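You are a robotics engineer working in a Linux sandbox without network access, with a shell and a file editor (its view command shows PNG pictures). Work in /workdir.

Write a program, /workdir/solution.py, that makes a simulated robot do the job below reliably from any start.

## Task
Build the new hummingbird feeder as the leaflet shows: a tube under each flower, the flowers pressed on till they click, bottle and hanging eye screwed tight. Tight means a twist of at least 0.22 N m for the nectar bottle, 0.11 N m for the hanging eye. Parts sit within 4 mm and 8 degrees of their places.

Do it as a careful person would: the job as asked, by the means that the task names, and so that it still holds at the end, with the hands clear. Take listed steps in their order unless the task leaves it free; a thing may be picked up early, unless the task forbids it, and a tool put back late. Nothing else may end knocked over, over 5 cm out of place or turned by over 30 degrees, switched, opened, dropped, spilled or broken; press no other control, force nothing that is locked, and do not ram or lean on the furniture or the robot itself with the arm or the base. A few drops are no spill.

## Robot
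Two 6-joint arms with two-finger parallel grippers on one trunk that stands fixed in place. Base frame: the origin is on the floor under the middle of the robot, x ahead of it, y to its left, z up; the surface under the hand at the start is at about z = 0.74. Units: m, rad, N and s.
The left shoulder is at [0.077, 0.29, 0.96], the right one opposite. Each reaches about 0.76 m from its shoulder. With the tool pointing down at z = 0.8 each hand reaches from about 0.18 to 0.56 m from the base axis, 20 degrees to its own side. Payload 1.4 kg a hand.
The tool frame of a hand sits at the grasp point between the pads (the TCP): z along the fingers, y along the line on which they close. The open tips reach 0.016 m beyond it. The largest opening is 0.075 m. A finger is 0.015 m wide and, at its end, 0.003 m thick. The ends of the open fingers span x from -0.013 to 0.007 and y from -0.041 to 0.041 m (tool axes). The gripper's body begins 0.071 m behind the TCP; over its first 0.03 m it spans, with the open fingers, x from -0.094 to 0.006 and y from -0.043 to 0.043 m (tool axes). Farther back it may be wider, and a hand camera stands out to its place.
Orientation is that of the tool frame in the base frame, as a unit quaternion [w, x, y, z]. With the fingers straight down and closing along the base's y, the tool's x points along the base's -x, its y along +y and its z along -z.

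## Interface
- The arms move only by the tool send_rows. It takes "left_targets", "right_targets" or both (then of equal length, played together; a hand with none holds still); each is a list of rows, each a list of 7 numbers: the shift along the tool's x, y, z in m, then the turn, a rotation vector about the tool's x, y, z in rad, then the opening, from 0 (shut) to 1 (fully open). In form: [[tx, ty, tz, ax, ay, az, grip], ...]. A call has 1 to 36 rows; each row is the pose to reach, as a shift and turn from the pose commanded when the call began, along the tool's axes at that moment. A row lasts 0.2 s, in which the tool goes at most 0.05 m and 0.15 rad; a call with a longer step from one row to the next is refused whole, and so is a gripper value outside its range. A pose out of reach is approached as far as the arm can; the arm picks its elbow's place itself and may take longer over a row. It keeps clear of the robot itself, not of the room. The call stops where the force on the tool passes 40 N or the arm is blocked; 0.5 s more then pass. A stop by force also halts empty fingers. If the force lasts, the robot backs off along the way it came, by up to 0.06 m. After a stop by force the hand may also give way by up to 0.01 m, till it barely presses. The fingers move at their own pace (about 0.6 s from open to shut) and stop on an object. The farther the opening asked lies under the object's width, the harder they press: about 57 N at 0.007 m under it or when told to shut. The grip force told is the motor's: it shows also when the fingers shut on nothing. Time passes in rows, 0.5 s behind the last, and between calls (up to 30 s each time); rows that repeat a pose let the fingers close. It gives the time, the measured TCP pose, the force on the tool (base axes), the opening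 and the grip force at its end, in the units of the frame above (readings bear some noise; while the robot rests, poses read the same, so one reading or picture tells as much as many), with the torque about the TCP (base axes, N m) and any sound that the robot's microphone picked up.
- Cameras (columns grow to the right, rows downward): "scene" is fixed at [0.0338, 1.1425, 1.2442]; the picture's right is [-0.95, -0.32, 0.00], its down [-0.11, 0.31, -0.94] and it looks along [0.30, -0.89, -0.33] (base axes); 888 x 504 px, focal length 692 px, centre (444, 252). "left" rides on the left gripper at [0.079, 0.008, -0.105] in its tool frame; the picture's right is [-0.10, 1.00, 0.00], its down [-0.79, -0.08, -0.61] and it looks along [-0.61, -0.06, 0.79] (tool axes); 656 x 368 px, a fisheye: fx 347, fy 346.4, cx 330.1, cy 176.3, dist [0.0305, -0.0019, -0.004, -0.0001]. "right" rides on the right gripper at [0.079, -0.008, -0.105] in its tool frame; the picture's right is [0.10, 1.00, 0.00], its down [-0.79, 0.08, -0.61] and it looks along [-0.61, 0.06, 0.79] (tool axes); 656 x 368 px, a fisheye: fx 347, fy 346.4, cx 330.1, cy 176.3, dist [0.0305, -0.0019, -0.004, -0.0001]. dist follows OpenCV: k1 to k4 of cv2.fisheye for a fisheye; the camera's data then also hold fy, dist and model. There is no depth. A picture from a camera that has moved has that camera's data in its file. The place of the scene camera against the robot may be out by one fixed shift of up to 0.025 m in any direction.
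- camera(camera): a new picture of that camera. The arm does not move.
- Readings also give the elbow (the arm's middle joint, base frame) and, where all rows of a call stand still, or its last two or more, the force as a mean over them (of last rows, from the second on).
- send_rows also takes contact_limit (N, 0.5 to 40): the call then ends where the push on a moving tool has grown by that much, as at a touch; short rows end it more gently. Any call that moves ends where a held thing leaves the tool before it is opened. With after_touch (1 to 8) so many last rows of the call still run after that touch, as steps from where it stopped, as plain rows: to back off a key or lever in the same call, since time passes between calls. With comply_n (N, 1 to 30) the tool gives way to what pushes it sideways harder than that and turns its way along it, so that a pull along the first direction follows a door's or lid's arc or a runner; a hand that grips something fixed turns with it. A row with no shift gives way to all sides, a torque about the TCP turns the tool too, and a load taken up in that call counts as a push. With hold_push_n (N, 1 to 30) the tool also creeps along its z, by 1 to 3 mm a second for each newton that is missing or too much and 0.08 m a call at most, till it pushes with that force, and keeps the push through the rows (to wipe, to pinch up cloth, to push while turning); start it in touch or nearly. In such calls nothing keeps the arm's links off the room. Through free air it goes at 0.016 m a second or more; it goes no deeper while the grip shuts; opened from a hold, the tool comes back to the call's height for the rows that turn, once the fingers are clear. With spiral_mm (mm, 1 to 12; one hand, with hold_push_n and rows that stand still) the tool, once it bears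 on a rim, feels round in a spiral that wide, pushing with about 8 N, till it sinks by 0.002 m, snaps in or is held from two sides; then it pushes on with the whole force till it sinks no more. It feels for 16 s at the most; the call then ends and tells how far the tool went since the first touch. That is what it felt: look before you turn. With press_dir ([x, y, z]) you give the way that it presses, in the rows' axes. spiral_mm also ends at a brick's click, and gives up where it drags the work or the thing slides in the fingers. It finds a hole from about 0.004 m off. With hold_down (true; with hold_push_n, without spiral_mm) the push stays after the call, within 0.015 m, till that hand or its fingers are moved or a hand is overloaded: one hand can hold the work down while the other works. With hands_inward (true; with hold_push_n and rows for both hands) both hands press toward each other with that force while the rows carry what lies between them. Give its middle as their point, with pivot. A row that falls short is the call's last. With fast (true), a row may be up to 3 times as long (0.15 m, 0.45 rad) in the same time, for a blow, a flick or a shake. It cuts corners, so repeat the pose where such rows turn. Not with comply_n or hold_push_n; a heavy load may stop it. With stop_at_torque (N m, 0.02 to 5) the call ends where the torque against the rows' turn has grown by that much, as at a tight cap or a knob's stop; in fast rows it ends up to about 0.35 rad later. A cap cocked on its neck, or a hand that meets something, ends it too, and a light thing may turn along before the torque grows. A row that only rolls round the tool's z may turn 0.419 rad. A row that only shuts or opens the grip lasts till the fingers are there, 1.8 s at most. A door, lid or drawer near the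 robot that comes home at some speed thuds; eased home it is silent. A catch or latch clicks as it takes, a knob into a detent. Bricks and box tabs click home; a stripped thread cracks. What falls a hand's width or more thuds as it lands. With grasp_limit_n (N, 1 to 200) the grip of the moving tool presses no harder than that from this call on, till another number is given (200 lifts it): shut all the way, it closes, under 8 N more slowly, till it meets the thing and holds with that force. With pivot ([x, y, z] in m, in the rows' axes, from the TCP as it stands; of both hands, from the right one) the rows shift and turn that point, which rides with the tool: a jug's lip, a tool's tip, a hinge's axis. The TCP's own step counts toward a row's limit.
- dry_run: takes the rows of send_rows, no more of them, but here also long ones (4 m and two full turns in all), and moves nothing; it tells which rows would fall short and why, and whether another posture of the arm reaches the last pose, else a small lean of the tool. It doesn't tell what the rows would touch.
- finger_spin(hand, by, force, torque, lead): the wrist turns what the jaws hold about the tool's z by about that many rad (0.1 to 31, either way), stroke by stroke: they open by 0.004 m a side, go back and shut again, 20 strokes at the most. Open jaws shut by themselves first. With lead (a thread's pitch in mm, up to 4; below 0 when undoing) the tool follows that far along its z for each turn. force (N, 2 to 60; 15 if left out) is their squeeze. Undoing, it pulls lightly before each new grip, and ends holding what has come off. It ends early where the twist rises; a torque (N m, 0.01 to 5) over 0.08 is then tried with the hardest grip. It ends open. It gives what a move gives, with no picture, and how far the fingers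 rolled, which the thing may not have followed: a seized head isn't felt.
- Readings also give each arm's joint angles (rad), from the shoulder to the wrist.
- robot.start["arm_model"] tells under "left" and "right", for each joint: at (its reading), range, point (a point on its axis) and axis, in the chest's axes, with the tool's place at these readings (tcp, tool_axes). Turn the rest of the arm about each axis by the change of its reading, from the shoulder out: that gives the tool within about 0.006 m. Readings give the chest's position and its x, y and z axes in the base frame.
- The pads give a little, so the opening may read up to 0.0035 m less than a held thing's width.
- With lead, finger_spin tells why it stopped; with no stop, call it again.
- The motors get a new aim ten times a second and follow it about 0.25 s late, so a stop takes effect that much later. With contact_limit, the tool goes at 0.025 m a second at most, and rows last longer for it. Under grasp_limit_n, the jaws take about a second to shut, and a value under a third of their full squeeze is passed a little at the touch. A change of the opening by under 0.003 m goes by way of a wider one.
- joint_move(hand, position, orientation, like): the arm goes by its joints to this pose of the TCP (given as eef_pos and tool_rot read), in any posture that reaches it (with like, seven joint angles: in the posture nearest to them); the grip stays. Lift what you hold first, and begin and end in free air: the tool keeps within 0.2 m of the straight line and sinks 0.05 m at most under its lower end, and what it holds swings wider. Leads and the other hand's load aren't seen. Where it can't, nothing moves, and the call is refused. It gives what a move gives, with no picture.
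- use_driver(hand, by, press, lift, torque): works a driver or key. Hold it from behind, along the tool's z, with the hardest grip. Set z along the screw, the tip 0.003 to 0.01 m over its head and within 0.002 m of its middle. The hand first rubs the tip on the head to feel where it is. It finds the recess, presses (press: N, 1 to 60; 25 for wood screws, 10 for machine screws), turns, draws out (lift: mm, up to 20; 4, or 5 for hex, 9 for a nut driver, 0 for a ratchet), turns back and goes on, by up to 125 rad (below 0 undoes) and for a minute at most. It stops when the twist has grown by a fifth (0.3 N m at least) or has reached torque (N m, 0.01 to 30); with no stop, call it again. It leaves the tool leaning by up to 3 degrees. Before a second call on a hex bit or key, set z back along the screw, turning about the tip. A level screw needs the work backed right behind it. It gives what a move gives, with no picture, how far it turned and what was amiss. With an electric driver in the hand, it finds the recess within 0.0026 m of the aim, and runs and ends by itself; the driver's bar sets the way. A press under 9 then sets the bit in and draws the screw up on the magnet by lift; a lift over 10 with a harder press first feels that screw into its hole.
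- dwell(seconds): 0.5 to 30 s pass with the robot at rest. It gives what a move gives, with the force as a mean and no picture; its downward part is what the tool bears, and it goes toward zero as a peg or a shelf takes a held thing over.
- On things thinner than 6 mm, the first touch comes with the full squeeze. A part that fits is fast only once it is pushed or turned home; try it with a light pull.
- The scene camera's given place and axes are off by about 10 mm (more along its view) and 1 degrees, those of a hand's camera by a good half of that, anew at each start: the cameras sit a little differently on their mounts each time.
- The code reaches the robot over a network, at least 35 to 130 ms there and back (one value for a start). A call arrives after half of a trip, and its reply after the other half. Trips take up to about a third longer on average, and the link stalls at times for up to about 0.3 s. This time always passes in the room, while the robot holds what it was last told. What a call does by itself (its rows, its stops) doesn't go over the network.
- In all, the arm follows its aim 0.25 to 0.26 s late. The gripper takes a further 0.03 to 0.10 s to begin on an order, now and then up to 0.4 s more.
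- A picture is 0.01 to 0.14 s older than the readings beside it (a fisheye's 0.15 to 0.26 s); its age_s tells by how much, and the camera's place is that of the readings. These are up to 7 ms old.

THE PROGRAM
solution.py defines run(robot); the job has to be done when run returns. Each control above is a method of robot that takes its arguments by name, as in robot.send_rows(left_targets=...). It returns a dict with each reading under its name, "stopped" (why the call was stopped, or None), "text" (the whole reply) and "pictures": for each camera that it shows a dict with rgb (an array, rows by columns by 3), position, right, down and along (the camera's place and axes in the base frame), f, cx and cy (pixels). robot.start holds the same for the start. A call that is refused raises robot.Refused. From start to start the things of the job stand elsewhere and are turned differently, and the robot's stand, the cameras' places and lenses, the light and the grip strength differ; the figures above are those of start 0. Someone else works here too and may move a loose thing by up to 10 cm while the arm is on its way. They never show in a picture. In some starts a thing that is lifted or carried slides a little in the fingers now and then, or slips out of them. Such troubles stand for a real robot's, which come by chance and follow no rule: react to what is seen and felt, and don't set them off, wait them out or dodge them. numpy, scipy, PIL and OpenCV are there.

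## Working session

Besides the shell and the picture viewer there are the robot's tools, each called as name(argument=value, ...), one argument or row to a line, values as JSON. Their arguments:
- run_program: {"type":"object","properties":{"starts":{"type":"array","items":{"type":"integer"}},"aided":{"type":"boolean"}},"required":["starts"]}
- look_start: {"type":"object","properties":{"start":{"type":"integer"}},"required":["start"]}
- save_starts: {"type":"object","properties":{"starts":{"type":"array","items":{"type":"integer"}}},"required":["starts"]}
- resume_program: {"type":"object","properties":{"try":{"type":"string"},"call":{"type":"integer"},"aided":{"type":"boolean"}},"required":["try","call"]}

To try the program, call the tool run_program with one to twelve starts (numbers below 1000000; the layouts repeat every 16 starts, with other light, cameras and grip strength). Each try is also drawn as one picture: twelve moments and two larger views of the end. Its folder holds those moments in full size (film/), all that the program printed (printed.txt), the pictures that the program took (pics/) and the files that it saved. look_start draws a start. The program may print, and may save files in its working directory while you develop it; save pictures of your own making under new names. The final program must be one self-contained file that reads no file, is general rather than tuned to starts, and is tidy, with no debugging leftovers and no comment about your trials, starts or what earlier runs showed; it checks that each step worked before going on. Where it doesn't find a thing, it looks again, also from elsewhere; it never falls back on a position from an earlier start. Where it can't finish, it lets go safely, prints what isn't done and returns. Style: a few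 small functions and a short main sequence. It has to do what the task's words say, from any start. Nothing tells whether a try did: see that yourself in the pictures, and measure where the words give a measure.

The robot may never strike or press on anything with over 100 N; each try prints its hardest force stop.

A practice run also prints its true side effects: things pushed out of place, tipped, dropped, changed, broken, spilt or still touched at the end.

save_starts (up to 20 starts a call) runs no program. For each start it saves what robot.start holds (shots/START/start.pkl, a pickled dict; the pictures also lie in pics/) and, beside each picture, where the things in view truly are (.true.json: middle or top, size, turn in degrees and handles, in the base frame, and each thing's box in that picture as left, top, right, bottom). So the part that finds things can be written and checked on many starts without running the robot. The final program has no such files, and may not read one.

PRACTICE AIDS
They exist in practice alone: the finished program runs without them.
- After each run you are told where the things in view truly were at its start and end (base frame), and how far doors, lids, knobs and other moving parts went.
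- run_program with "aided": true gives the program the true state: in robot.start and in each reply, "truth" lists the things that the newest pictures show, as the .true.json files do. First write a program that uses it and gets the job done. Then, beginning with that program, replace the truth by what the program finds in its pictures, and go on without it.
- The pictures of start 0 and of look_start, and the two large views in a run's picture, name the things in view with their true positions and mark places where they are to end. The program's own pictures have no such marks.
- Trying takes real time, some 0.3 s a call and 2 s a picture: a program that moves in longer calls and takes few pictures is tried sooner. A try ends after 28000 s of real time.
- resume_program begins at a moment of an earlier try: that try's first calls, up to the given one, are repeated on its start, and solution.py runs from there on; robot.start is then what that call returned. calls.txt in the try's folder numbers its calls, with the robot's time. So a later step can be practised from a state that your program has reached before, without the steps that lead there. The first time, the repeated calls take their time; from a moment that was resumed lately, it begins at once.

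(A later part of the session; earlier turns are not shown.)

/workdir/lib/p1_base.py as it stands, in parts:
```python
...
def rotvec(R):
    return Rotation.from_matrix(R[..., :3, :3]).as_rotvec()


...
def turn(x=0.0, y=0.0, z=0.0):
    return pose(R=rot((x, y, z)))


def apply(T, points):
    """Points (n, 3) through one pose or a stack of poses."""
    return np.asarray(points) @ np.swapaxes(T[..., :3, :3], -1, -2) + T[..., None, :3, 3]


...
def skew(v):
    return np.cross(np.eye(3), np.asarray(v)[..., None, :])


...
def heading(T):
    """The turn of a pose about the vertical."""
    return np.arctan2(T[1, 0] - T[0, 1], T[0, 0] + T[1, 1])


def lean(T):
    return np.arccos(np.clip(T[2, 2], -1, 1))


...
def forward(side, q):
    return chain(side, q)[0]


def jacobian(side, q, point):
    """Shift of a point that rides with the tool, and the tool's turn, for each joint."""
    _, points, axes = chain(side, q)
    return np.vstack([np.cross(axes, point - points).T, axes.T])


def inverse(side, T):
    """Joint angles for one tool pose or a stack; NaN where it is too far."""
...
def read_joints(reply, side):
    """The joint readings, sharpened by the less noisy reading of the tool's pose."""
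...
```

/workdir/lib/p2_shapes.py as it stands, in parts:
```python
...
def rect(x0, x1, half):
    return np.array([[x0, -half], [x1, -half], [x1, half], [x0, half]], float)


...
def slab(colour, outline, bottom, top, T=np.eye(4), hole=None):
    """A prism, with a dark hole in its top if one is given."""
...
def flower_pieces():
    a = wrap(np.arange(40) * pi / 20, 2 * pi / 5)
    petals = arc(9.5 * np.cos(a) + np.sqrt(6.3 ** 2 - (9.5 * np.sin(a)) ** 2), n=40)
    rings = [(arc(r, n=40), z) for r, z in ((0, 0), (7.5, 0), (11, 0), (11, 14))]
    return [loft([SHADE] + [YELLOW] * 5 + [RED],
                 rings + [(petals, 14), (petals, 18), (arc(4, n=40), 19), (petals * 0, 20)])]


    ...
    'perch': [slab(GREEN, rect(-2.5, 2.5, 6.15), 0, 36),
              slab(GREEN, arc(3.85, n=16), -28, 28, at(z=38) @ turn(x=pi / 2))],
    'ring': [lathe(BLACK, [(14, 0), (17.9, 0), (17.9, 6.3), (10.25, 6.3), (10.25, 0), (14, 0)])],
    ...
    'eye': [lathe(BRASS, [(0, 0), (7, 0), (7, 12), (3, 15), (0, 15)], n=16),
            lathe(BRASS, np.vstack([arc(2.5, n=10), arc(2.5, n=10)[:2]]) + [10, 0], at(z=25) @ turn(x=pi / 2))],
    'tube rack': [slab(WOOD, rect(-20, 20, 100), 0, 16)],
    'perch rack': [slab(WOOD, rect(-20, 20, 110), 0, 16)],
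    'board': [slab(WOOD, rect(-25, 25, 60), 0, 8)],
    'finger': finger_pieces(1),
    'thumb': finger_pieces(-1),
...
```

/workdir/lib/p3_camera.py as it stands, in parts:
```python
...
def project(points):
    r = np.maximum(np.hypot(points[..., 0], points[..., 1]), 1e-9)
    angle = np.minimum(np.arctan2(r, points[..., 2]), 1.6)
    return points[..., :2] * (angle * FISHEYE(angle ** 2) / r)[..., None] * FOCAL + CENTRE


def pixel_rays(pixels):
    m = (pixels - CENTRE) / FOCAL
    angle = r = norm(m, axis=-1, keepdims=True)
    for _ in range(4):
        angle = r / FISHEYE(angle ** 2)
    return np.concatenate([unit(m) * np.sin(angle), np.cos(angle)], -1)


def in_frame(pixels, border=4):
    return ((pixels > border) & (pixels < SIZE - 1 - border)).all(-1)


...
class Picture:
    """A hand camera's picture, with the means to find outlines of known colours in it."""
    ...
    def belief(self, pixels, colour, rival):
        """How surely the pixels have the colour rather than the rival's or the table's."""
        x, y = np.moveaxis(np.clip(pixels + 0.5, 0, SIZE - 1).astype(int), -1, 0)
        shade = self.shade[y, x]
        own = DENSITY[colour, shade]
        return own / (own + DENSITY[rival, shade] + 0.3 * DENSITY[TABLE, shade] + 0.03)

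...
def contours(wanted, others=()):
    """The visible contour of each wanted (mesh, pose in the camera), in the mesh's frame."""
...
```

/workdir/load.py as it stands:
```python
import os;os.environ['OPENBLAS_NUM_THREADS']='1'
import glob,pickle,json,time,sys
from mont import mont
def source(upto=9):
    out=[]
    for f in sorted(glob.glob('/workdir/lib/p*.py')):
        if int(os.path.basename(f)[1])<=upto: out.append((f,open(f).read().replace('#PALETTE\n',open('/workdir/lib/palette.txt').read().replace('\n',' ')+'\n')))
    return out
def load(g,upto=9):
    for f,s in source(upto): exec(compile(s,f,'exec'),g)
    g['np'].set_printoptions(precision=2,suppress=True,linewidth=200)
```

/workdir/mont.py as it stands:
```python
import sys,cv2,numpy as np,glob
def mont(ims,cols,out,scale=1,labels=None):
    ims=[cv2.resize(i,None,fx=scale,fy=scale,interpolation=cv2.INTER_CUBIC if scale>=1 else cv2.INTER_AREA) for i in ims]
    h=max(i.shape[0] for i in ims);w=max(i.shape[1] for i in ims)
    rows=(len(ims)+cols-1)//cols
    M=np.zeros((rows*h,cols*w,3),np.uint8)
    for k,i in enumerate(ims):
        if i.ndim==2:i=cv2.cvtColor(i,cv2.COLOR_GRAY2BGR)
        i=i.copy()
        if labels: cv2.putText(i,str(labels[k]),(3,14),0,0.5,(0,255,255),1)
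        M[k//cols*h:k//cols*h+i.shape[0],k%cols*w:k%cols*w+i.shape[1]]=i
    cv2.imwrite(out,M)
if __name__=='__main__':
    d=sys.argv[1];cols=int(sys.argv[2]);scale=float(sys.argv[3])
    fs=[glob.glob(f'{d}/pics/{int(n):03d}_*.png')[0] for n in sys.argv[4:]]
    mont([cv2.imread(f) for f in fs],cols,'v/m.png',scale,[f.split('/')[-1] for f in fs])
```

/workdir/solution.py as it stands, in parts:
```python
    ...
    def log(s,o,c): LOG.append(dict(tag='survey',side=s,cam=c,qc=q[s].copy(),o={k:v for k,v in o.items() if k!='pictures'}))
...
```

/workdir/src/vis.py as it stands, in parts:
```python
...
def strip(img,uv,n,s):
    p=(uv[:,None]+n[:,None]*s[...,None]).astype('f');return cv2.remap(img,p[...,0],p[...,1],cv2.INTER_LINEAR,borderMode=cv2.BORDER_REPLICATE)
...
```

```bash
cd /workdir; cat > lib/p4_world.py <<'E'
# ---------------------------------------------------------------- what is where

Kind = namedtuple('Kind', 'count colours period fallen')
KINDS = {
    'basin': Kind(1, (WHITE,), 2 * pi / 5, ()),
    'cover': Kind(1, (RED,), 2 * pi / 5, ()),
    'perch rack': Kind(1, (WOOD, GREEN), pi, ()),
    'tube rack': Kind(1, (WOOD,), pi, ()),
    'board': Kind(1, (WOOD,), pi, ()),
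    'bottle': Kind(1, (GLASS,), 0, (pi / 2,)),
    'moat': Kind(1, (BLUE,), 0, (pi, 1.41)),
    'ring': Kind(1, (BLACK,), 0, ()),
    'flower': Kind(5, (YELLOW,), 2 * pi / 5, (pi, 1.37)),
    'eye': Kind(1, (BRASS,), pi, (1.7,)),
    'perch': Kind(5, (GREEN,), pi, (1.54,)),
    'tube': Kind(5, (WHITE,), 0, (1.43, pi)),
}
CELL, MAP_CORNER, MAP_CELLS = 0.005, np.array([0.1, -0.8]), (170, 320)
MAP_POINTS = np.dstack([np.indices(MAP_CELLS).transpose(1, 2, 0) * CELL + MAP_CORNER, np.full(MAP_CELLS, TABLE_Z)])

# Spreads of a pose: shifts in mm, then turns in mrad.
STANDING, FALLEN = (3, 3, 0.1, 3, 3, 50), (3, 3, 1.5, 50, 50, 50)
PLAY = np.array([6, 5, 5, 7, 7, 8]) * MM


def adjoint(origin, R=np.eye(3)):
    """Takes a shift and a turn about the origin, in the axes R, to a twist about the base's origin."""
    return np.block([[R, skew(origin) @ R], [0 * R, R]])


def spread(sigmas, pivot=(0, 0, 0)):
    root = adjoint(pivot) * np.array(sigmas) * MM
    return root @ root.T


def twisted(T, twist):
    return pose(T[:3, 3] + twist[:3] + np.cross(twist[3:], T[:3, 3]), rot(twist[3:]) @ T[:3, :3])


def resting(kind, tilt, yaw, xy, floor=TABLE_Z):
    """The pose of a part that rests at this tilt with its middle over xy."""
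    T = turn(z=yaw) @ turn(y=tilt)
    return at(*(xy - T[:2, :3] @ MESH[kind].middle), floor - apply(T, MESH[kind].corners)[:, 2].min()) @ T


class Body:
    """A rigid thing whose pose on its parent (the table, a hand or the basin) is estimated."""

    def __init__(self, world, kind, parent, T, sigmas, doubt=1.0):
        self.world, self.kind, self.mesh = world, kind, MESH.get(kind)
        self.cells = world.enrol(self, 6)
        self.seen, self.credit = False, 0
        self.put(parent, T, sigmas, doubt)

    def put(self, parent, T, sigmas, doubt=1.0, pivot=None):
        """Set the pose anew; sigmas tell how far a nudge may move it, doubt how much of that it is off now."""
        self.parent, self.T = parent, T.copy()
        middle = T[:3, :3] @ self.mesh.middle if self.mesh else np.zeros(3)
        self.nudge = spread(sigmas, middle if pivot is None else pivot - T[:3, 3])
        self.world.P[self.cells] = self.world.P[:, self.cells] = 0
        self.loosen(doubt)

    def loosen(self, share):
        self.world.P[np.ix_(self.cells, self.cells)] += self.nudge * share ** 2

    def pose(self):
        return self.parent.pose() @ self.T if self.parent else self.T.copy()

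    def middle(self):
        return apply(self.pose(), [self.mesh.middle])[0]

    def motion(self):
        """The body's twist for each error in the estimate."""
        A = self.parent.motion() if self.parent else np.zeros((6, len(self.world.P)))
        A[:, self.cells] = adjoint(self.pose()[:3, 3], self.pose()[:3, :3] @ self.T[:3, :3].T)
        return A

    def correct(self, change):
        self.T = pose(self.T[:3, 3] + change[:3], rot(change[3:]) @ self.T[:3, :3])


class Hand:
    """Where a tool truly is: the joint readings plus their estimated offsets and play."""

    def __init__(self, world, side, reply):
        self.world, self.side, self.q = world, side, read_joints(reply, side)
        self.cells, self.error = world.enrol(self, 15), np.zeros(15)
        world.P[self.cells, self.cells] = np.r_[np.array([15, 15, 15, 25, 25, 40]) * MM, PLAY, [MM] * 3] ** 2
        self.camera = Body(world, 'camera', self, MOUNT[side], (6, 4, 6, 8, 8, 8))
        self.parts = [Body(world, kind, self, np.eye(4), np.zeros(6)) for kind in ('finger', 'thumb', 'palm')]
        self.read(reply)

    def read(self, reply):
        q, self.width = read_joints(reply, self.side), reply[self.side + '_width']
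        travel, play, P = abs(q - self.q), self.cells[6:12], self.world.P
        kept = np.exp(-travel * [12, 1, 1, 6, 12, 12] - 0.3 * travel.sum() - 0.01)
        P[play] *= kept[:, None]
        P[:, play] *= kept
        P[play, play] += (1 - kept ** 2) * PLAY ** 2
        self.q = q
        self.correct(np.r_[np.zeros(6), self.error[6:12] * (kept - 1), np.zeros(3)])
        for finger, sign in zip(self.parts, (1, -1)):
            finger.put(self, at(y=sign * self.width / 2), (0.3, 1.5, 0.3, 10, 2, 2), 0.3)

    def pose(self):
        return self.T

    def true_pose(self, q):
        return at(*self.error[12:]) @ forward(self.side, q + self.error[:6] + self.error[6:12])

    def joints_for(self, T):
        return inverse(self.side, at(*-self.error[12:]) @ T) - self.error[:6] - self.error[6:12]

    def motion(self):
        A = np.zeros((6, len(self.world.P)))
        A[:, self.cells] = np.c_[self.J, self.J, np.eye(6, 3)]
        return A

    def correct(self, change):
        self.error += change
        self.T, self.J = self.true_pose(self.q), jacobian(self.side, self.q + self.error[:6], np.zeros(3))


class World:
    """One Kalman filter over both arms' errors and every thing's pose, fed by outlines in the pictures."""

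    def __init__(self, start):
        self.P, self.members = np.zeros((300, 300)), []
        self.hands = {side: Hand(self, side, start) for side in SHOULDER}
        self.bare = np.zeros(MAP_CELLS, np.uint8)

    def enrol(self, member, size):
        cells = np.setdiff1d(np.arange(len(self.P)), [cell for other in self.members for cell in other.cells])[:size]
        self.members.append(member)
        return cells

    def things(self, *kinds):
        return [body for body in self.members if isinstance(body, Body) and body.kind in (kinds or KINDS)]

    def observe(self, hand, rgb, search=False):
        """Correct the estimate by a picture; with search, also look in it for missing things."""
        picture = Picture(rgb)
        self.track(picture, hand, hand.parts[:2])
        for body in self.things():
            body.seen = False
        self.track(picture, hand, [body for body in self.in_view(hand) if body.kind in KINDS])
        if search:
            for kind in KINDS:
                self.discover(picture, hand, kind)
            self.map_table(picture, hand)
        return picture

    def in_view(self, hand):
        view, shown = inv(hand.camera.pose()), []
        for body in self.things():
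            if in_frame(project(apply(view @ body.pose(), body.mesh.corners))).any():
                shown.append(body)
        return shown + hand.parts

    def scene(self, hand, bodies):
        view = inv(hand.camera.pose())
        return [(body.mesh, view @ body.pose()) for body in bodies]

    def track(self, picture, hand, bodies):
        if not bodies:
            return
        others = [body for body in self.in_view(hand) if body not in bodies]
        found = zip(bodies, contours(self.scene(hand, bodies), self.scene(hand, others)))
        for body, contour in sorted(found, key=lambda pair: -len(pair[1].points)):
            if len(contour.points) >= 12:
                self.follow(picture, hand, body, contour)

    def follow(self, picture, hand, body, contour):
        """Fit one body; if it lies farther off than the estimate allows, it has been nudged."""
        A = body.motion() - hand.camera.motion()
        expected, own = A @ self.P @ A.T, A[:, body.cells]
        match = picture.match(contour, body.pose(), hand.camera.pose(), expected + own @ body.nudge @ own.T)
        body.seen = match.quality > 0.45
        if body.seen:
            surprise = np.linalg.solve(np.eye(6) + match.weight @ expected, match.weight @ match.twist) @ match.twist
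            body.loosen(1.0 if surprise > 25 else 0.04)
            body.credit = min(body.credit + 1, 2)
            PA = self.P @ A.T
            gain = PA @ inv(np.eye(6) + match.weight @ A @ PA)
            self.P -= gain @ match.weight @ PA.T
            self.P = (self.P + self.P.T) / 2
            for member in self.members:
                member.correct(gain[member.cells] @ match.pull)
        elif body.kind in KINDS:
            pixels = project(apply(inv(hand.camera.pose()) @ body.pose(), contour.points)) - 2 * contour.normals
            if picture.belief(pixels, contour.outside, contour.inside).mean() > 0.4 or body.credit < 2:
                body.credit -= 1
            if body.credit <= 0 and not body.parent and not self.riders(body):
                self.members.remove(body)
        return match

    def riders(self, parent):
        return [body for body in self.things() if body.parent is parent]

    def blobs(self, picture, hand, kind):
        """Viewing rays to patches of the kind's colours and size that no known thing explains."""
        mask, camera = picture.mask(*KINDS[kind].colours), hand.camera.pose()
        for body in self.in_view(hand):
            for _, rings in PIECES[body.kind] if WOOD not in body.mesh.colours or WOOD in KINDS[kind].colours else ():
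                pixels = project(apply(inv(camera) @ body.pose(), rings.reshape(-1, 3) * MM))
                hull = cv2.convexHull(pixels.round().astype(np.int32))
                cv2.polylines(cv2.fillConvexPoly(mask, hull, 0), [hull], True, 0, 3)
        _, _, stats, centres = cv2.connectedComponentsWithStats(cv2.morphologyEx(mask, cv2.MORPH_OPEN, np.ones((3, 3))))
        rays = pixel_rays(centres[1:]) @ camera[:3, :3].T
        distance = (TABLE_Z + MESH[kind].middle[2] - camera[2, 3]) / np.minimum(rays[:, 2], -1e-3)
        x, y, _ = (camera[:3, 3] + rays * distance[:, None]).T
        size = np.sqrt(stats[1:, 4]) * distance / FOCAL[0] / MESH[kind].radius
        good = (size > 0.5) & (size < 2.3) & (stats[1:, 4] > 60) & (x > 0.13) & (x < 0.85) & (abs(y) < 0.75)
        return [rays[k] for k in np.argsort(-stats[1:, 4]) if good[k]][:10]

    def floor_under(self, kind, xy):
        for wood in self.things('board', 'perch rack', 'tube rack'):
            top = wood.mesh.corners.max(0)
            if (abs(apply(inv(wood.pose()), [[*xy, TABLE_Z]])[0, :2]) < top[:2]).all():
                return TABLE_Z + (0.004 if kind == 'perch' else top[2])
        return TABLE_Z

    def guesses(self, kind, tilt, eye, ray):
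        period = KINDS[kind].period if tilt in (0, pi) else 2 * pi
        for yaw in np.arange(0, period - 0.01, min(period / 4, pi / 6)) if period else [0]:
            floor, height = TABLE_Z, apply(resting(kind, tilt, 0, 0, 0), [MESH[kind].middle])[0, 2]
            for _ in range(2):
                xy = (eye + ray * (floor + height - eye[2]) / ray[2])[:2]
                floor = self.floor_under(kind, xy)
            yield resting(kind, tilt, yaw, xy, floor)

    def best_fit(self, picture, hand, mesh, poses, sigmas):
        """Fit rough guesses to the picture, keep refining the best, and give its quality and pose."""
        camera, others = hand.camera.pose(), ()
        for scale, keep in ((1.0, 3), (0.4, 1), (0.2, 1)):
            wide = np.r_[[scale * (3 + 200 * mesh.radius)] * 2, sigmas[2:5], scale * 200]
            fits = []
            for T in poses:
                contour, = contours([(mesh, inv(camera) @ T)], others)
                if len(contour.points) >= 16:
                    doubt = spread(np.hypot(wide, (0, 0, 3, 10, 10, 0)), apply(T, [mesh.middle])[0])
                    match = picture.match(contour, T, camera, doubt)
                    fits.append((match.quality, twisted(T, match.twist)))
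            fits = sorted(fits, key=lambda fit: -fit[0])[:keep]
            if not fits or fits[0][0] < 0.25:
                return 0, None
            poses, others = [T for _, T in fits], self.scene(hand, self.in_view(hand))
        return fits[0]

    def discover(self, picture, hand, kind):
        if len(self.things(kind)) >= KINDS[kind].count:
            return
        eye = hand.camera.pose()[:3, 3]
        for ray in self.blobs(picture, hand, kind):
            best = 0.55, None, 0
            for tilt in (0, *KINDS[kind].fallen):
                if best[0] < 0.8:
                    poses = self.guesses(kind, tilt, eye, ray)
                    quality, T = self.best_fit(picture, hand, MESH[kind], poses, FALLEN if tilt else STANDING)
                    best = max(best, (quality - 0.08 * bool(tilt), T, tilt), key=lambda fit: fit[0])
            if best[1] is not None and len(self.things(kind)) < KINDS[kind].count:
                self.admit(picture, hand, kind, *best[1:])

    def admit(self, picture, hand, kind, T, tilt):
        middle = apply(T, [MESH[kind].middle])[0]
        if all(norm(other.middle() - middle) > 0.013 for other in self.things(kind)):
            if not tilt:
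                T = resting(kind, 0, heading(T), middle[:2], self.floor_under(kind, middle[:2]))
            body = Body(self, kind, None, T, FALLEN if tilt else STANDING)
            self.P[body.cells[:2], body.cells[:2]] = 0.02 ** 2
            self.track(picture, hand, [body])

    def map_table(self, picture, hand):
        """Mark the places where the bare table shows."""
        pixels = project(apply(inv(hand.camera.pose()), MAP_POINTS)).astype('f')
        table = cv2.erode((DENSITY[TABLE] > DENSITY[1:].max(0) + 0.03)[picture.shade].astype(np.uint8), np.ones((3, 3)))
        self.bare |= cv2.morphologyEx(cv2.remap(table, pixels, None, cv2.INTER_NEAREST), cv2.MORPH_OPEN, np.ones((3, 3)))
E
cat > lib/dbg.py <<'E'
def overlay(world,hand,rgb,sc=1.5):
    im=cv2.resize(np.asarray(rgb,np.uint8)[:,:,::-1],None,fx=sc,fy=sc,interpolation=cv2.INTER_CUBIC)
    B=world.in_view(hand);S=world.scene(hand,B)
    for b,(m,T),c in zip(B,S,contours(S)):
        uv=project(apply(T,c.points))
        for u in uv: cv2.circle(im,tuple((((u+.5)*sc-.5)*4).round().astype(int)),3,(0,255,0) if b.seen else (255,0,255),-1,cv2.LINE_AA,2)
        if len(uv) and b.kind in KINDS: cv2.putText(im,b.kind[:2]+'%d'%(getattr(b,'q',0)*100),tuple((uv.max(0)*sc).astype(int)),0,0.4,(0,0,0),1,cv2.LINE_AA)
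    return im
_follow=World.follow
def follow(self,picture,hand,body,contour):
    m=_follow(self,picture,hand,body,contour);body.q=m.quality;return m
World.follow=follow
def describe(b):
    T=b.pose();return '%s(%.0f %.0f %.0f l%.0f h%.0f c%d)'%(b.kind,*b.middle()*1000,np.degrees(lean(T)),np.degrees(heading(T)),b.credit)
E
cat > s1.py <<'E'
from load import *
load(globals(),4);exec(open('lib/dbg.py').read())
def survey(s,show=False):
    L=pickle.load(open(f'runs/007_start{s}/log.pkl','rb'));w=World(L[0]['o']);ims=[];t=time.time();rec=[]
    for l in L:
        h=w.hands[l['side']];h.read(l['o'])
        if l is L[0] or l is L[1]:
            for _ in range(2): w.track(Picture(l['cam']['rgb']),h,h.parts[:2])
        w.observe(h,l['cam']['rgb'],True)
        if show: ims.append(overlay(w,h,l['cam']['rgb']))
        rec.append(dict(rgb=l['cam']['rgb'],cam=h.camera.pose(),B=[(b.kind,b.pose(),b.seen,id(b)) for b in w.in_view(h)]))
    miss={k:K.count-len(w.things(k)) for k,K in KINDS.items() if len(w.things(k))<K.count};err=[]
    for tr in L[-1]['o'].get('truth',[]):
        k=tr['name'].split()[-1]
        if w.things(k) and k not in('basin','cover'): err.append(min(norm(b.middle()[:2]-tr['centre'][:2]) for b in w.things(k))*1000)
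    print(s,'%.1fs'%(time.time()-t),'missing',miss,'err',np.round(err,0),[describe(b) for b in w.things() if lean(b.pose())>0.2 or b.credit<2])
    return ims,rec,w
if __name__=='__main__':
    if len(sys.argv)>1:
        ims,_,_=survey(int(sys.argv[1]),True);mont([ims[int(i)] for i in sys.argv[2:]],2,'v/m.png',1,sys.argv[2:])
    else: pickle.dump({s:survey(s)[1] for s in (18,19,20,21,22,25,26,27,29,31)},open('rec.pkl','wb'))
E
python3 s1.py 18 0 1 5 9 10 11
```

```text
18 5.3s missing {'tube rack': 1} err [ 7.  8.  8.  9.  4. 10.  3. 11.  7. 13.  4. 11. 10. 10.] ['bottle(609 -81 768 l89 h85 c2)']
```

View /workdir/v/m.png

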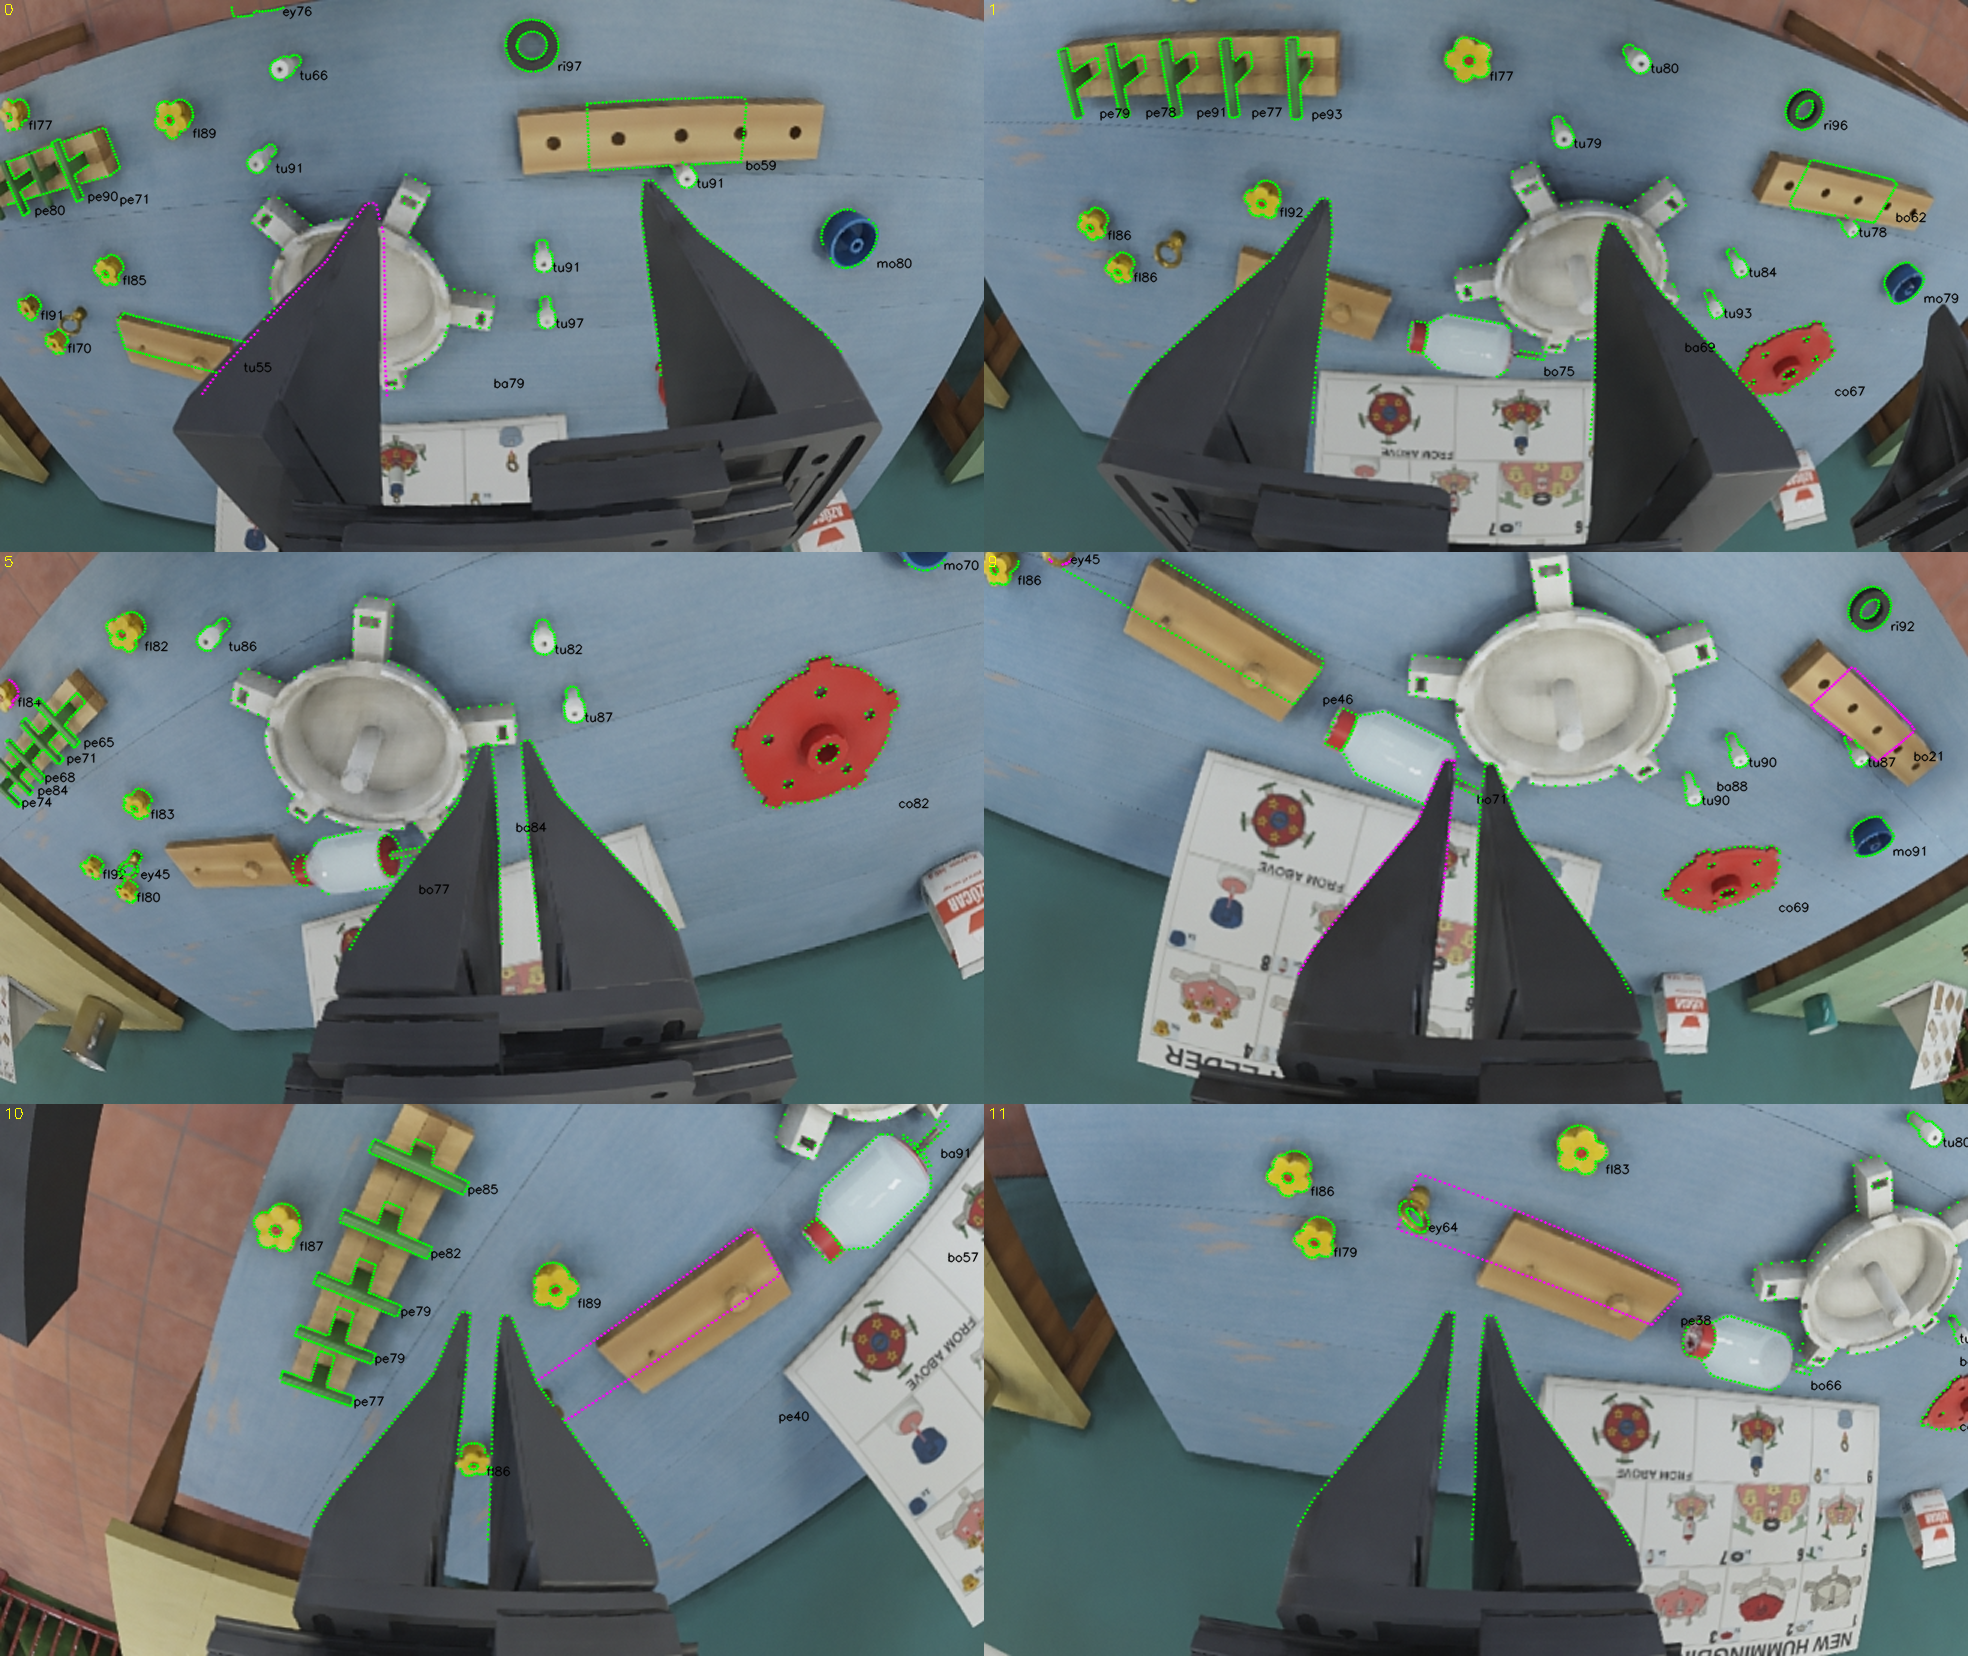

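```bash
cd /workdir; cat > s2.py <<'E'
from s1 import *
for k in ('tube rack','perch rack','board','eye','bottle'): del KINDS[k]
R={s:survey(s)[1] for s in (18,19,20,21,22,25,26,27,29,31)};pickle.dump(R,open('rec0.pkl','wb'))
for s,rec in R.items():
    out=[]
    for r in rec[2:]:
        m=Picture(r['rgb']).mask(WOOD);m=cv2.morphologyEx(m,cv2.MORPH_OPEN,np.ones((3,3)));m=cv2.morphologyEx(m,cv2.MORPH_CLOSE,np.ones((17,17)))
        n,lab,st,c=cv2.connectedComponentsWithStats(m)
        for k in range(1,n):
            if st[k,4]<3000 or st[k,0]<2 or st[k,1]<2: continue
            d=pixel_rays(np.argwhere(lab==k)[:,::-1])@r['cam'][:3,:3].T;p=r['cam'][:3,3]+d*((0.752-r['cam'][2,3])/d[:,2:])
            (x,y),wh,a=cv2.minAreaRect((p[:,:2]*1000).astype('f'));out.append((round(x),round(y),round(max(wh)),round(min(wh))))
    print(s,sorted(out))
E
python3 s2.py; python3 -c "
import pickle,cv2
from mont import *
L=pickle.load(open('runs/005_start8/log.pkl','rb'))
def c(i,x,y,r=50): return cv2.getRectSubPix(L[i]['cam']['rgb'][:,:,::-1].copy(),(2*r,2*r),(x/.9,y/.9))[::-1,::-1]
ims=[c(60,175,55),c(57,80,182),c(50,420,186),c(53,523,192),c(55,555,200),c(46,278,165),c(48,300,215),c(44,272,205),c(43,263,105),c(55,332,178)]
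mont(ims,5,'v/m.png',3.5)
"
```

```text
18 2.2s missing {} err [ 7.  8.  8. 10.  5. 10.  3. 12.  7. 13.  4. 11. 10. 11.] []
19 2.7s missing {} err [16. 23. 18. 24. 15. 25. 17. 25. 17. 26. 14. 15. 27. 23.] []
20 6.0s missing {'perch': 1} err [18. 50. 15.  7. 18.  5. 13.  4. 13.  3. 21. 17. 10.  7.] []
21 2.2s missing {} err [  9.  15.   9.  16.  11.  16.   9.  16. 104.  18.   7.  11.  16.  12.] ['tube(383 -591 745 l84 h99 c2)']
22 2.1s missing {} err [ 7.  4. 11.  4.  6.  3.  7.  4.  7.  3.  7.  8.  5.  6.] ['tube(241 234 751 l80 h-76 c2)']
25 2.4s missing {} err [ 11.   5.   9.   5.  12.   4.   5.   3. 197.   2.  11.  13.   4.   6.] ['tube(657 -453 745 l89 h78 c2)']
26 2.8s missing {} err [  0.   2.   1.  45.   1.   0.   0.   0. 231.   0.   1.   0.   1.   0.] ['tube(268 -588 746 l83 h-85 c1)']
27 2.6s missing {} err [56.  9.  7. 10.  3. 11.  5. 13.  8. 15. 13. 17.  4.  7.] ['tube(279 -53 746 l83 h-97 c2)', 'tube(330 -595 743 l83 h101 c2)']
29 4.1s missing {} err [ 19.  10.  18.  11.  22.  11.  81.  14. 249.  15.  18.  20.   5.  16.] ['tube(526 -533 744 l79 h-103 c2)', 'flower(243 -16 750 l0 h28 c1)', 'tube(379 -524 756 l174 h97 c1)']
31 2.5s missing {} err [7. 4. 7. 4. 8. 2. 3. 2. 4. 2. 8. 8. 4. 3.] []
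18 [(160, 52, 296, 47), (215, 93, 113, 97), (225, -121, 335, 89), (290, -352, 1354, 277), (355, -350, 230, 49), (368, 243, 249, 48), (581, -252, 148, 75), (582, -255, 150, 74), (688, 814, 278, 163)]
19 [(193, 43, 404, 151), (424, 400, 149, 52), (428, 358, 236, 49), (442, -198, 254, 49), (632, -158, 147, 76), (632, -158, 148, 76), (633, -162, 150, 76)]
20 [(213, 97, 485, 168), (224, -358, 1594, 266), (227, -10, 390, 174), (264, 124, 970, 157), (404, 128, 241, 49), (404, 140, 244, 49), (409, -447, 242, 49), (413, -479, 219, 54), (426, 115, 249, 53), (604, -378, 154, 78), (606, -372, 148, 77), (607, -375, 149, 77), (610, -423, 148, 79), (624, 601, 514, 165)]
21 [(167, -340, 1346, 167), (185, 54, 334, 72), (186, -116, 463, 70), (186, 92, 828, 61), (319, -388, 227, 47), (321, -382, 236, 45), (322, 152, 241, 48), (549, -393, 148, 80), (552, -389, 148, 79), (602, 626, 465, 166)]
22 [(173, 152, 913, 58), (215, -361, 1353, 174), (306, -260, 243, 46), (313, 295, 238, 49), (512, -226, 149, 74), (513, -224, 148, 75), (608, 788, 410, 174)]
25 [(181, 21, 226, 66), (184, 126, 839, 55), (261, 656, 538, 387), (289, -255, 234, 42), (327, 293, 237, 47), (510, -211, 147, 74), (511, -214, 150, 71), (511, -203, 153, 76)]
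26 [(180, -267, 1282, 113), (201, 44, 296, 117), (204, -51, 380, 116), (245, 351, 1313, 214), (363, -412, 222, 49), (365, -404, 236, 44), (562, -381, 153, 76), (565, -375, 149, 74), (565, -371, 151, 74), (565, -366, 142, 73)]
27 [(261, 147, 245, 46), (311, -429, 239, 45), (471, -362, 138, 74), (471, -347, 151, 72)]
29 [(160, -400, 1438, 146), (166, -14, 227, 71), (170, 60, 336, 72), (170, 152, 962, 63), (316, -371, 232, 50), (439, -336, 151, 70)]
31 [(169, 449, 1583, 241), (204, -20, 322, 117), (204, 20, 291, 119), (256, -237, 1296, 212), (566, -230, 150, 75), (566, -227, 149, 74), (567, -227, 148, 75)]
```

View /workdir/v/m.png

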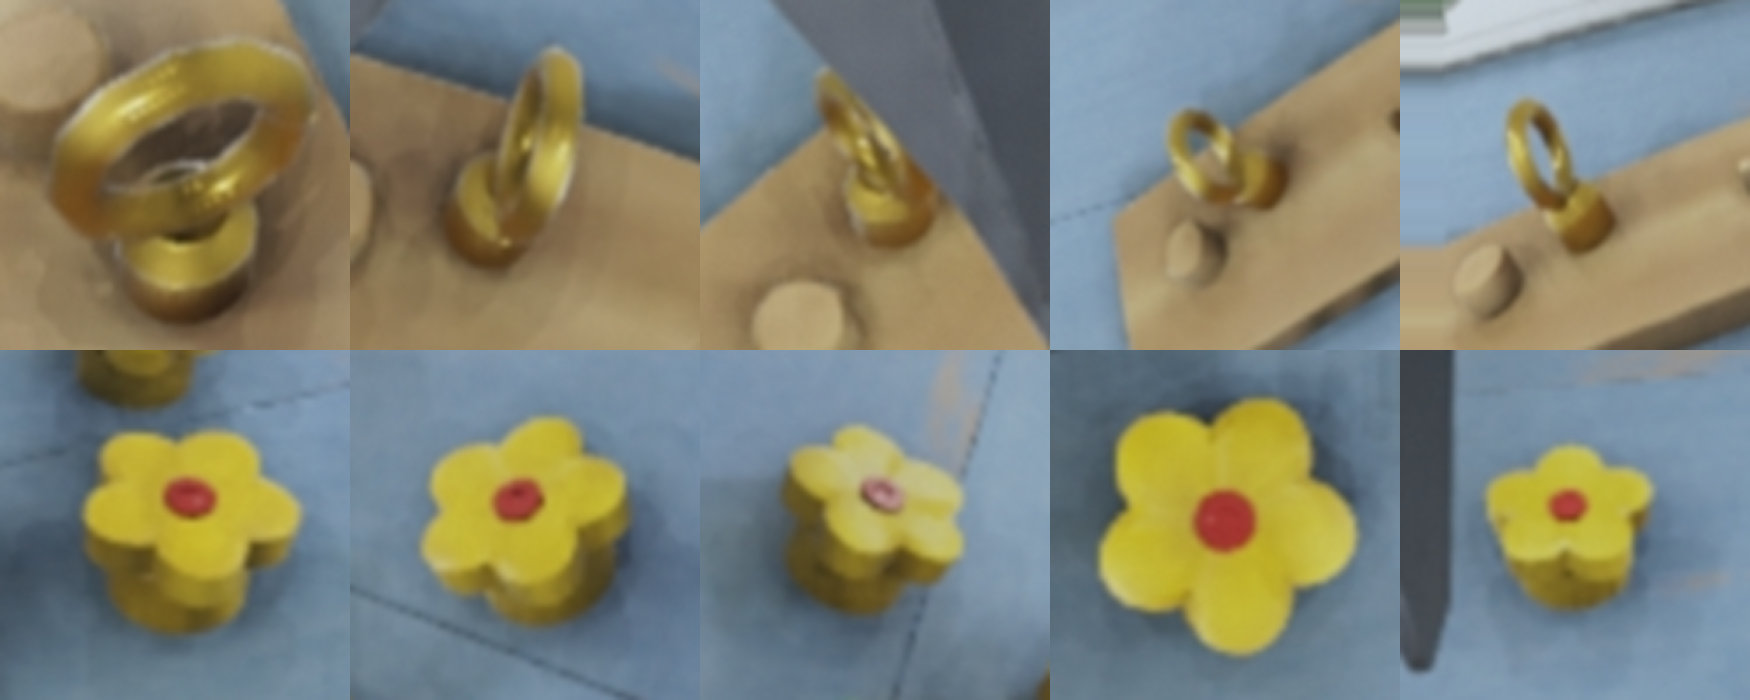

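```bash
cd /workdir; cat > ed.py <<'E'
import re
def sub(f,a,b,n=1):
    f='/workdir/lib/'+[x for x in __import__('os').listdir('/workdir/lib') if x.startswith(f)][0];s=open(f).read()
    assert s.count(a)>=1 and (n==0 or s.count(a)==n),(f,s.count(a),a);open(f,'w').write(s.replace(a,b))
def put(f,text):
    """replace the def/class that text begins with (same indentation)"""
    f='/workdir/lib/'+[x for x in __import__('os').listdir('/workdir/lib') if x.startswith(f)][0];s=open(f).read();text=text.strip('\n')
    m=re.match(r'( *)((?:def|class) \w+[(:])',text);ind=m.group(1)
    hits=list(re.finditer(r'^'+ind+re.escape(m.group(2))+r'.*\n(?:(?:'+ind+r' +.*)?\n)*',s,re.M));assert len(hits)==1,(f,m.group(2),len(hits))
    h=hits[0];tail=h.group(0)[len(h.group(0).rstrip('\n')):];open(f,'w').write(s[:h.start()]+text+tail+s[h.end():])
E
cat > e.py <<'E'
from ed import *
put('p4','''
    def follow(self, picture, hand, body, contour):
        """Fit one body; if it lies farther off than the estimate allows, it has been nudged."""
        A = body.motion() - hand.camera.motion()
        expected, own = A @ self.P @ A.T, A[:, body.cells]
        match = picture.match(contour, body.pose(), hand.camera.pose(), expected + own @ body.nudge @ own.T)
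        body.seen = match.quality > 0.45
        if body.seen:
            surprise = np.linalg.solve(np.eye(6) + match.weight @ expected, match.weight @ match.twist) @ match.twist
            body.loosen(1.0 if surprise > 25 else 0.04)
            if not body.credit and not body.parent:
                free = body.cells[[0, 1, 5]]
                self.P[free, free] += 0.1 * np.array([1, 1, body.nudge[5, 5] > 1e-4])
            body.credit = min(body.credit + 1, 2)
            self.absorb(A, match)
        elif body.kind in KINDS:
            pixels = project(apply(inv(hand.camera.pose()) @ body.pose(), contour.points)) - 2 * contour.normals
            if picture.belief(pixels, contour.outside, contour.inside).mean() > 0.4 or body.credit < 2:
                body.credit = max(body.credit - 1, 0)
            if not body.credit and not body.parent and not self.riders(body):
                self.members.remove(body)
        return match

    def absorb(self, A, match):
        PA = self.P @ A.T
        gain = PA @ inv(np.eye(6) + match.weight @ A @ PA)
        self.P -= gain @ match.weight @ PA.T
        self.P = (self.P + self.P.T) / 2
        for member in self.members:
            member.correct(gain[member.cells] @ match.pull)
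''')
sub('p4','''            body = Body(self, kind, None, T, FALLEN if tilt else STANDING)
            self.P[body.cells[:2], body.cells[:2]] = 0.02 ** 2
            self.track(picture, hand, [body])
''','''            self.track(picture, hand, [Body(self, kind, None, T, FALLEN if tilt else STANDING)])
''')
sub('p4','''pivot - T[:3, 3])
''','''pivot - T[:3, 3])
        if self.kind in KINDS and not KINDS[self.kind].period:
            spin = np.r_[0, 0, 0, T[:3, 2]]
            across = np.eye(6) - np.outer(spin, spin)
            self.nudge = across @ self.nudge @ across
''')
sub('p4',"""    'perch rack': Kind(1, (WOOD, GREEN), pi, ()),
    'tube rack': Kind(1, (WOOD,), pi, ()),
""","""    'rack': Kind(2, (WOOD, GREEN), pi, ()),
""")
sub('p4',"'perch rack', 'tube rack'","'rack'")
sub('p2',"""    'tube rack': [slab(WOOD, rect(-20, 20, 100), 0, 16)],
    'perch rack': [slab(WOOD, rect(-20, 20, 110), 0, 16)],
    'board': [slab(WOOD, rect(-25, 25, 60), 0, 8)],
""","""    'rack': [slab(WOOD, rect(-22, 22, 116), 0, 18)],
    'board': [slab(WOOD, rect(-36, 36, 73), 0, 10)],
""")
sub('p2','at(z=38)','at(z=37)');sub('p2','+ [10, 0], at(z=25)','+ [11, 0], at(z=28)');sub('p2','(11, 14)','(11, 11)');sub('p2','(petals, 14)','(petals, 11)')
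E
python3 e.py; sed -i 's/(GREY, .*/(GREY, (0.7, -0.35, -0.6), (0.25, -0.05, 0.3, 0.0, 0.0, 0.4)),/' lib/palette.txt; python3 s1.py
```

```text
18 5.4s missing {} err [ 6. 10.  7. 11.  4. 12.  3. 13.  6. 15.  2. 11. 12. 12.] ['bottle(611 -81 768 l89 h85 c2)']
19 8.3s missing {} err [16. 21. 17. 22. 16. 23. 17. 23. 17. 24. 14. 15. 25. 22.] []
20 11.0s missing {'rack': 1} err [37. 36. 32.  9. 28. 11. 25. 15. 14. 15. 40. 37. 23. 25.] ['perch(422 -522 760 l0 h116 c1)', 'bottle(512 -530 810 l0 h-7 c1)']
21 5.4s missing {'rack': 1, 'eye': 1} err [ 11.  15.  12.  16.  12.  15.  10.  16. 104.  17.  11.  13.  16.  13.] ['tube(380 -587 744 l84 h99 c2)']
22 3.6s missing {'bottle': 1} err [7. 5. 7. 5. 7. 4. 8. 4. 7. 4. 8. 9. 5. 6.] ['tube(244 228 756 l0 h0 c1)']
25 3.8s missing {} err [16.  8. 14.  8. 16.  7.  8.  6. 12.  5. 17. 18.  8.  8.] ['tube(267 249 756 l0 h-3 c1)', 'rack(537 740 749 l0 h90 c1)']
26 4.5s missing {} err [  3.   4.   5.   3.   3.   3.   5.   3. 230.   4.   7.   7.   3.   5.] ['tube(270 -594 743 l83 h-85 c2)']
27 3.5s missing {'rack': 1, 'eye': 1} err [ 54.   5. 192.   6.   3.   7.   5.   8.   4.   9.  11.  15.   5.   4.] ['bottle(344 -212 767 l87 h-174 c2)', 'tube(277 -54 746 l83 h-97 c2)', 'tube(324 -597 745 l82 h101 c2)', 'tube(355 -644 744 l81 h-81 c2)']
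29 7.2s missing {'rack': 1, 'bottle': 1} err [ 24.  12.  23.  14.  28.  15.  21.  17. 210.  19.  23.  26.   7.  21.] ['tube(384 -530 746 l82 h100 c1)']
31 3.3s missing {} err [5. 4. 4. 4. 5. 3. 3. 4. 4. 3. 5. 5. 4. 3.] []
```

```bash
cd /workdir; cat > s3.py <<'E'
from s1 import *
for k in ('rack','board','eye','bottle'): del KINDS[k]
for s in (19,29):
    L=pickle.load(open(f'runs/007_start{s}/log.pkl','rb'));w=World(L[0]['o'])
    for i,l in enumerate(L):
        h=w.hands[l['side']];h.read(l['o'])
        if i<2:
            for _ in range(2): w.track(Picture(l['cam']['rgb']),h,h.parts[:2])
        w.observe(h,l['cam']['rgb'],True)
        D=inv(MOUNT[h.side])@h.camera.T;E=[]
        for tr in L[-1]['o']['truth']:
            k=tr['name'].split()[-1]
            if k in('tube','flower','perch') and w.things(k): E.append(min((b.middle()[:2]-tr['centre'][:2] for b in w.things(k)),key=norm))
        b=w.things()[0];print(i,h.side[0],(h.error[:12]*1000).round(),(np.r_[D[:3,3],rotvec(D)]*1000).round(),[round(float(p.q),2) for p in h.parts[:2]],'map',(np.median(E,0)*1000).round(),(np.sqrt(w.P[b.cells[:2],b.cells[:2]])*1000).round())
E
python3 s3.py
```

```text
0 l [  1.  -6.  -6. -15. -15.  -5.   0.  -1.  -1.  -1.  -1.  -0.] [ 6. -3.  0.  7.  4. -2.] [0.85, 0.86] map [12.  9.] [ 6. 10.]
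1 r [ 18. -21.  -7. -47. -21. -13.   3.  -2.  -1.  -4.  -2.  -1.] [ 3.  3. 10.  3. -0. -6.] [0.89, 0.92] map [  8. -13.] [7. 5.]
2 l [-17.  -3. -13. -17.  -3.  22.  -1.  -1.   2.   4.   3.   3.] [ 6. -3.  1.  7.  6. -4.] [0.6, 0.81] map [ 11. -10.] [4. 4.]
3 r [ 21. -29.  -1. -40. -21.   1.   0.  -2.  -0.  -3.  -0.  -0.] [ 3.  2. 11.  3. -2. -5.] [0.84, 0.93] map [11. -6.] [4. 4.]
4 l [-12.  -1. -14. -20.  -3.  26.  -1.   3.   1.  -6.  -2.  -3.] [ 5. -3.  1.  7.  8. -4.] [0.68, 0.79] map [ 9. -4.] [4. 3.]
5 l [-15.   4. -16. -25.  -4.  26.  -1.  -1.   2.  -5.  -1.   3.] [ 5. -4.  1.  7.  8. -4.] [0.41, 0.8] map [11. -6.] [3. 3.]
6 l [-14.   3. -15. -26.  -5.  31.  -2.  -2.   1.  -2.  -1.   0.] [ 5. -4.  1.  6.  8. -5.] [0.72, 0.95] map [11. -5.] [3. 3.]
7 l [-13.   1. -13. -26.  -5.  32.  -2.  -3.   2.   2.  -1.  -4.] [ 5. -4.  1.  6. 10. -5.] [0.79, 0.63] map [11. -5.] [3. 3.]
8 r [ 18. -64.  35. -46. -20.  15. -11.  -6.   1.  -5.   3.  -1.] [ 3.  2. 11.  2. -3. -5.] [0.9, 0.79] map [ 8. -5.] [3. 3.]
9 r [ 18. -59.  48. -72. -22.   8. -11.   2.   7. -14.   9.  -7.] [ 3.  2. 11.  0. -2. -5.] [0.42, 0.35] map [10. -2.] [3. 2.]
10 r [ 13. -60.  43. -68. -16.   6. -19.  -1.  -1.  -9.  19.  -8.] [ 3.  2. 12.  0. -2. -5.] [0.92, 0.88] map [10. -1.] [3. 2.]
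11 r [  6. -50.  34. -73. -23. -10. -27.   1.  -2.  -9.   4. -21.] [ 3.  2. 12.  1. -1. -5.] [0.93, 0.94] map [12.  1.] [3. 2.]
0 l [  0.   5.   7.  45. -20.  -1.   0.   1.   1.   4.  -2.  -0.] [ -4.  -4. -12.  -4.  -2.   1.] [0.94, 0.85] map [-9. -5.] [5. 9.]
1 r [ -1.  -2.  -4. -21.   6.   7.  -0.  -0.  -0.  -2.   0.   0.] [ 1.  2.  6. 11.  4. -4.] [0.85, 0.91] map [ 5. -1.] [4. 5.]
2 l [  1.  -8.  18.  62. -21.  37.  -3.   1.   3.   4.   4.  -2.] [ -4.  -4. -12.  -5.  -3.   1.] [0.77, 0.83] map [-1.  3.] [3. 5.]
3 r [  3.  -1.  -5. -18.   3.  -1.  -2.  -1.  -3.  -1.   0.  -2.] [ 1.  1.  6. 10.  4. -3.] [0.6, 0.8] map [1. 6.] [3. 4.]
4 l [ 11.  -4.  18.  64. -27.  34.   4.   3.   1.   2.  -2.  -0.] [ -4.  -4. -11.  -5.  -3.   0.] [0.78, 0.69] map [-1.  7.] [2. 3.]
5 l [  8.  -2.  19.  61. -33.  29.  -3.   1.   4.   1.  -6.   5.] [ -4.  -4. -12.  -6.  -2.   0.] [0.42, 0.43] map [2. 7.] [2. 3.]
6 l [  6.  -2.  17.  63. -32.  27.  -4.   0.  -1.   1.  -3.   1.] [ -4.  -4. -12.  -7.  -2.  -0.] [0.93, 0.94] map [2. 6.] [2. 3.]
7 l [  7.  -2.  15.  66. -31.  28.   2.  -2.  -1.   7.   2.   2.] [ -4.  -4. -12.  -6.  -3.  -0.] [0.9, 0.91] map [2. 6.] [2. 3.]
8 r [ 25.  -1.  -1. -26.   5.  14.   4.  -2.  -0.   1.   9.   2.] [ 1.  1.  6. 11.  3. -3.] [0.82, 0.9] map [ 5. 10.] [2. 2.]
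9 r [ 37.  -1.   2. -31.   9.  23.   7.  -3.   0.   1.   8.   1.] [ 1.  1.  6. 10.  3. -3.] [0.35, 0.26] map [ 6. 11.] [2. 2.]
10 r [ 39.   0.   3. -36.   9.  23.   7.   1.  -1.  -5.   7.   7.] [ 1.  1.  6. 10.  3. -3.] [0.91, 0.95] map [ 6. 11.] [2. 2.]
11 r [ 40.  -2.   4. -35.   9.  25.   3.  -2.  -1.   2.   1.   5.] [ 1.  1.  6. 10.  3. -3.] [0.6, 0.94] map [ 7. 11.] [2. 2.]
```

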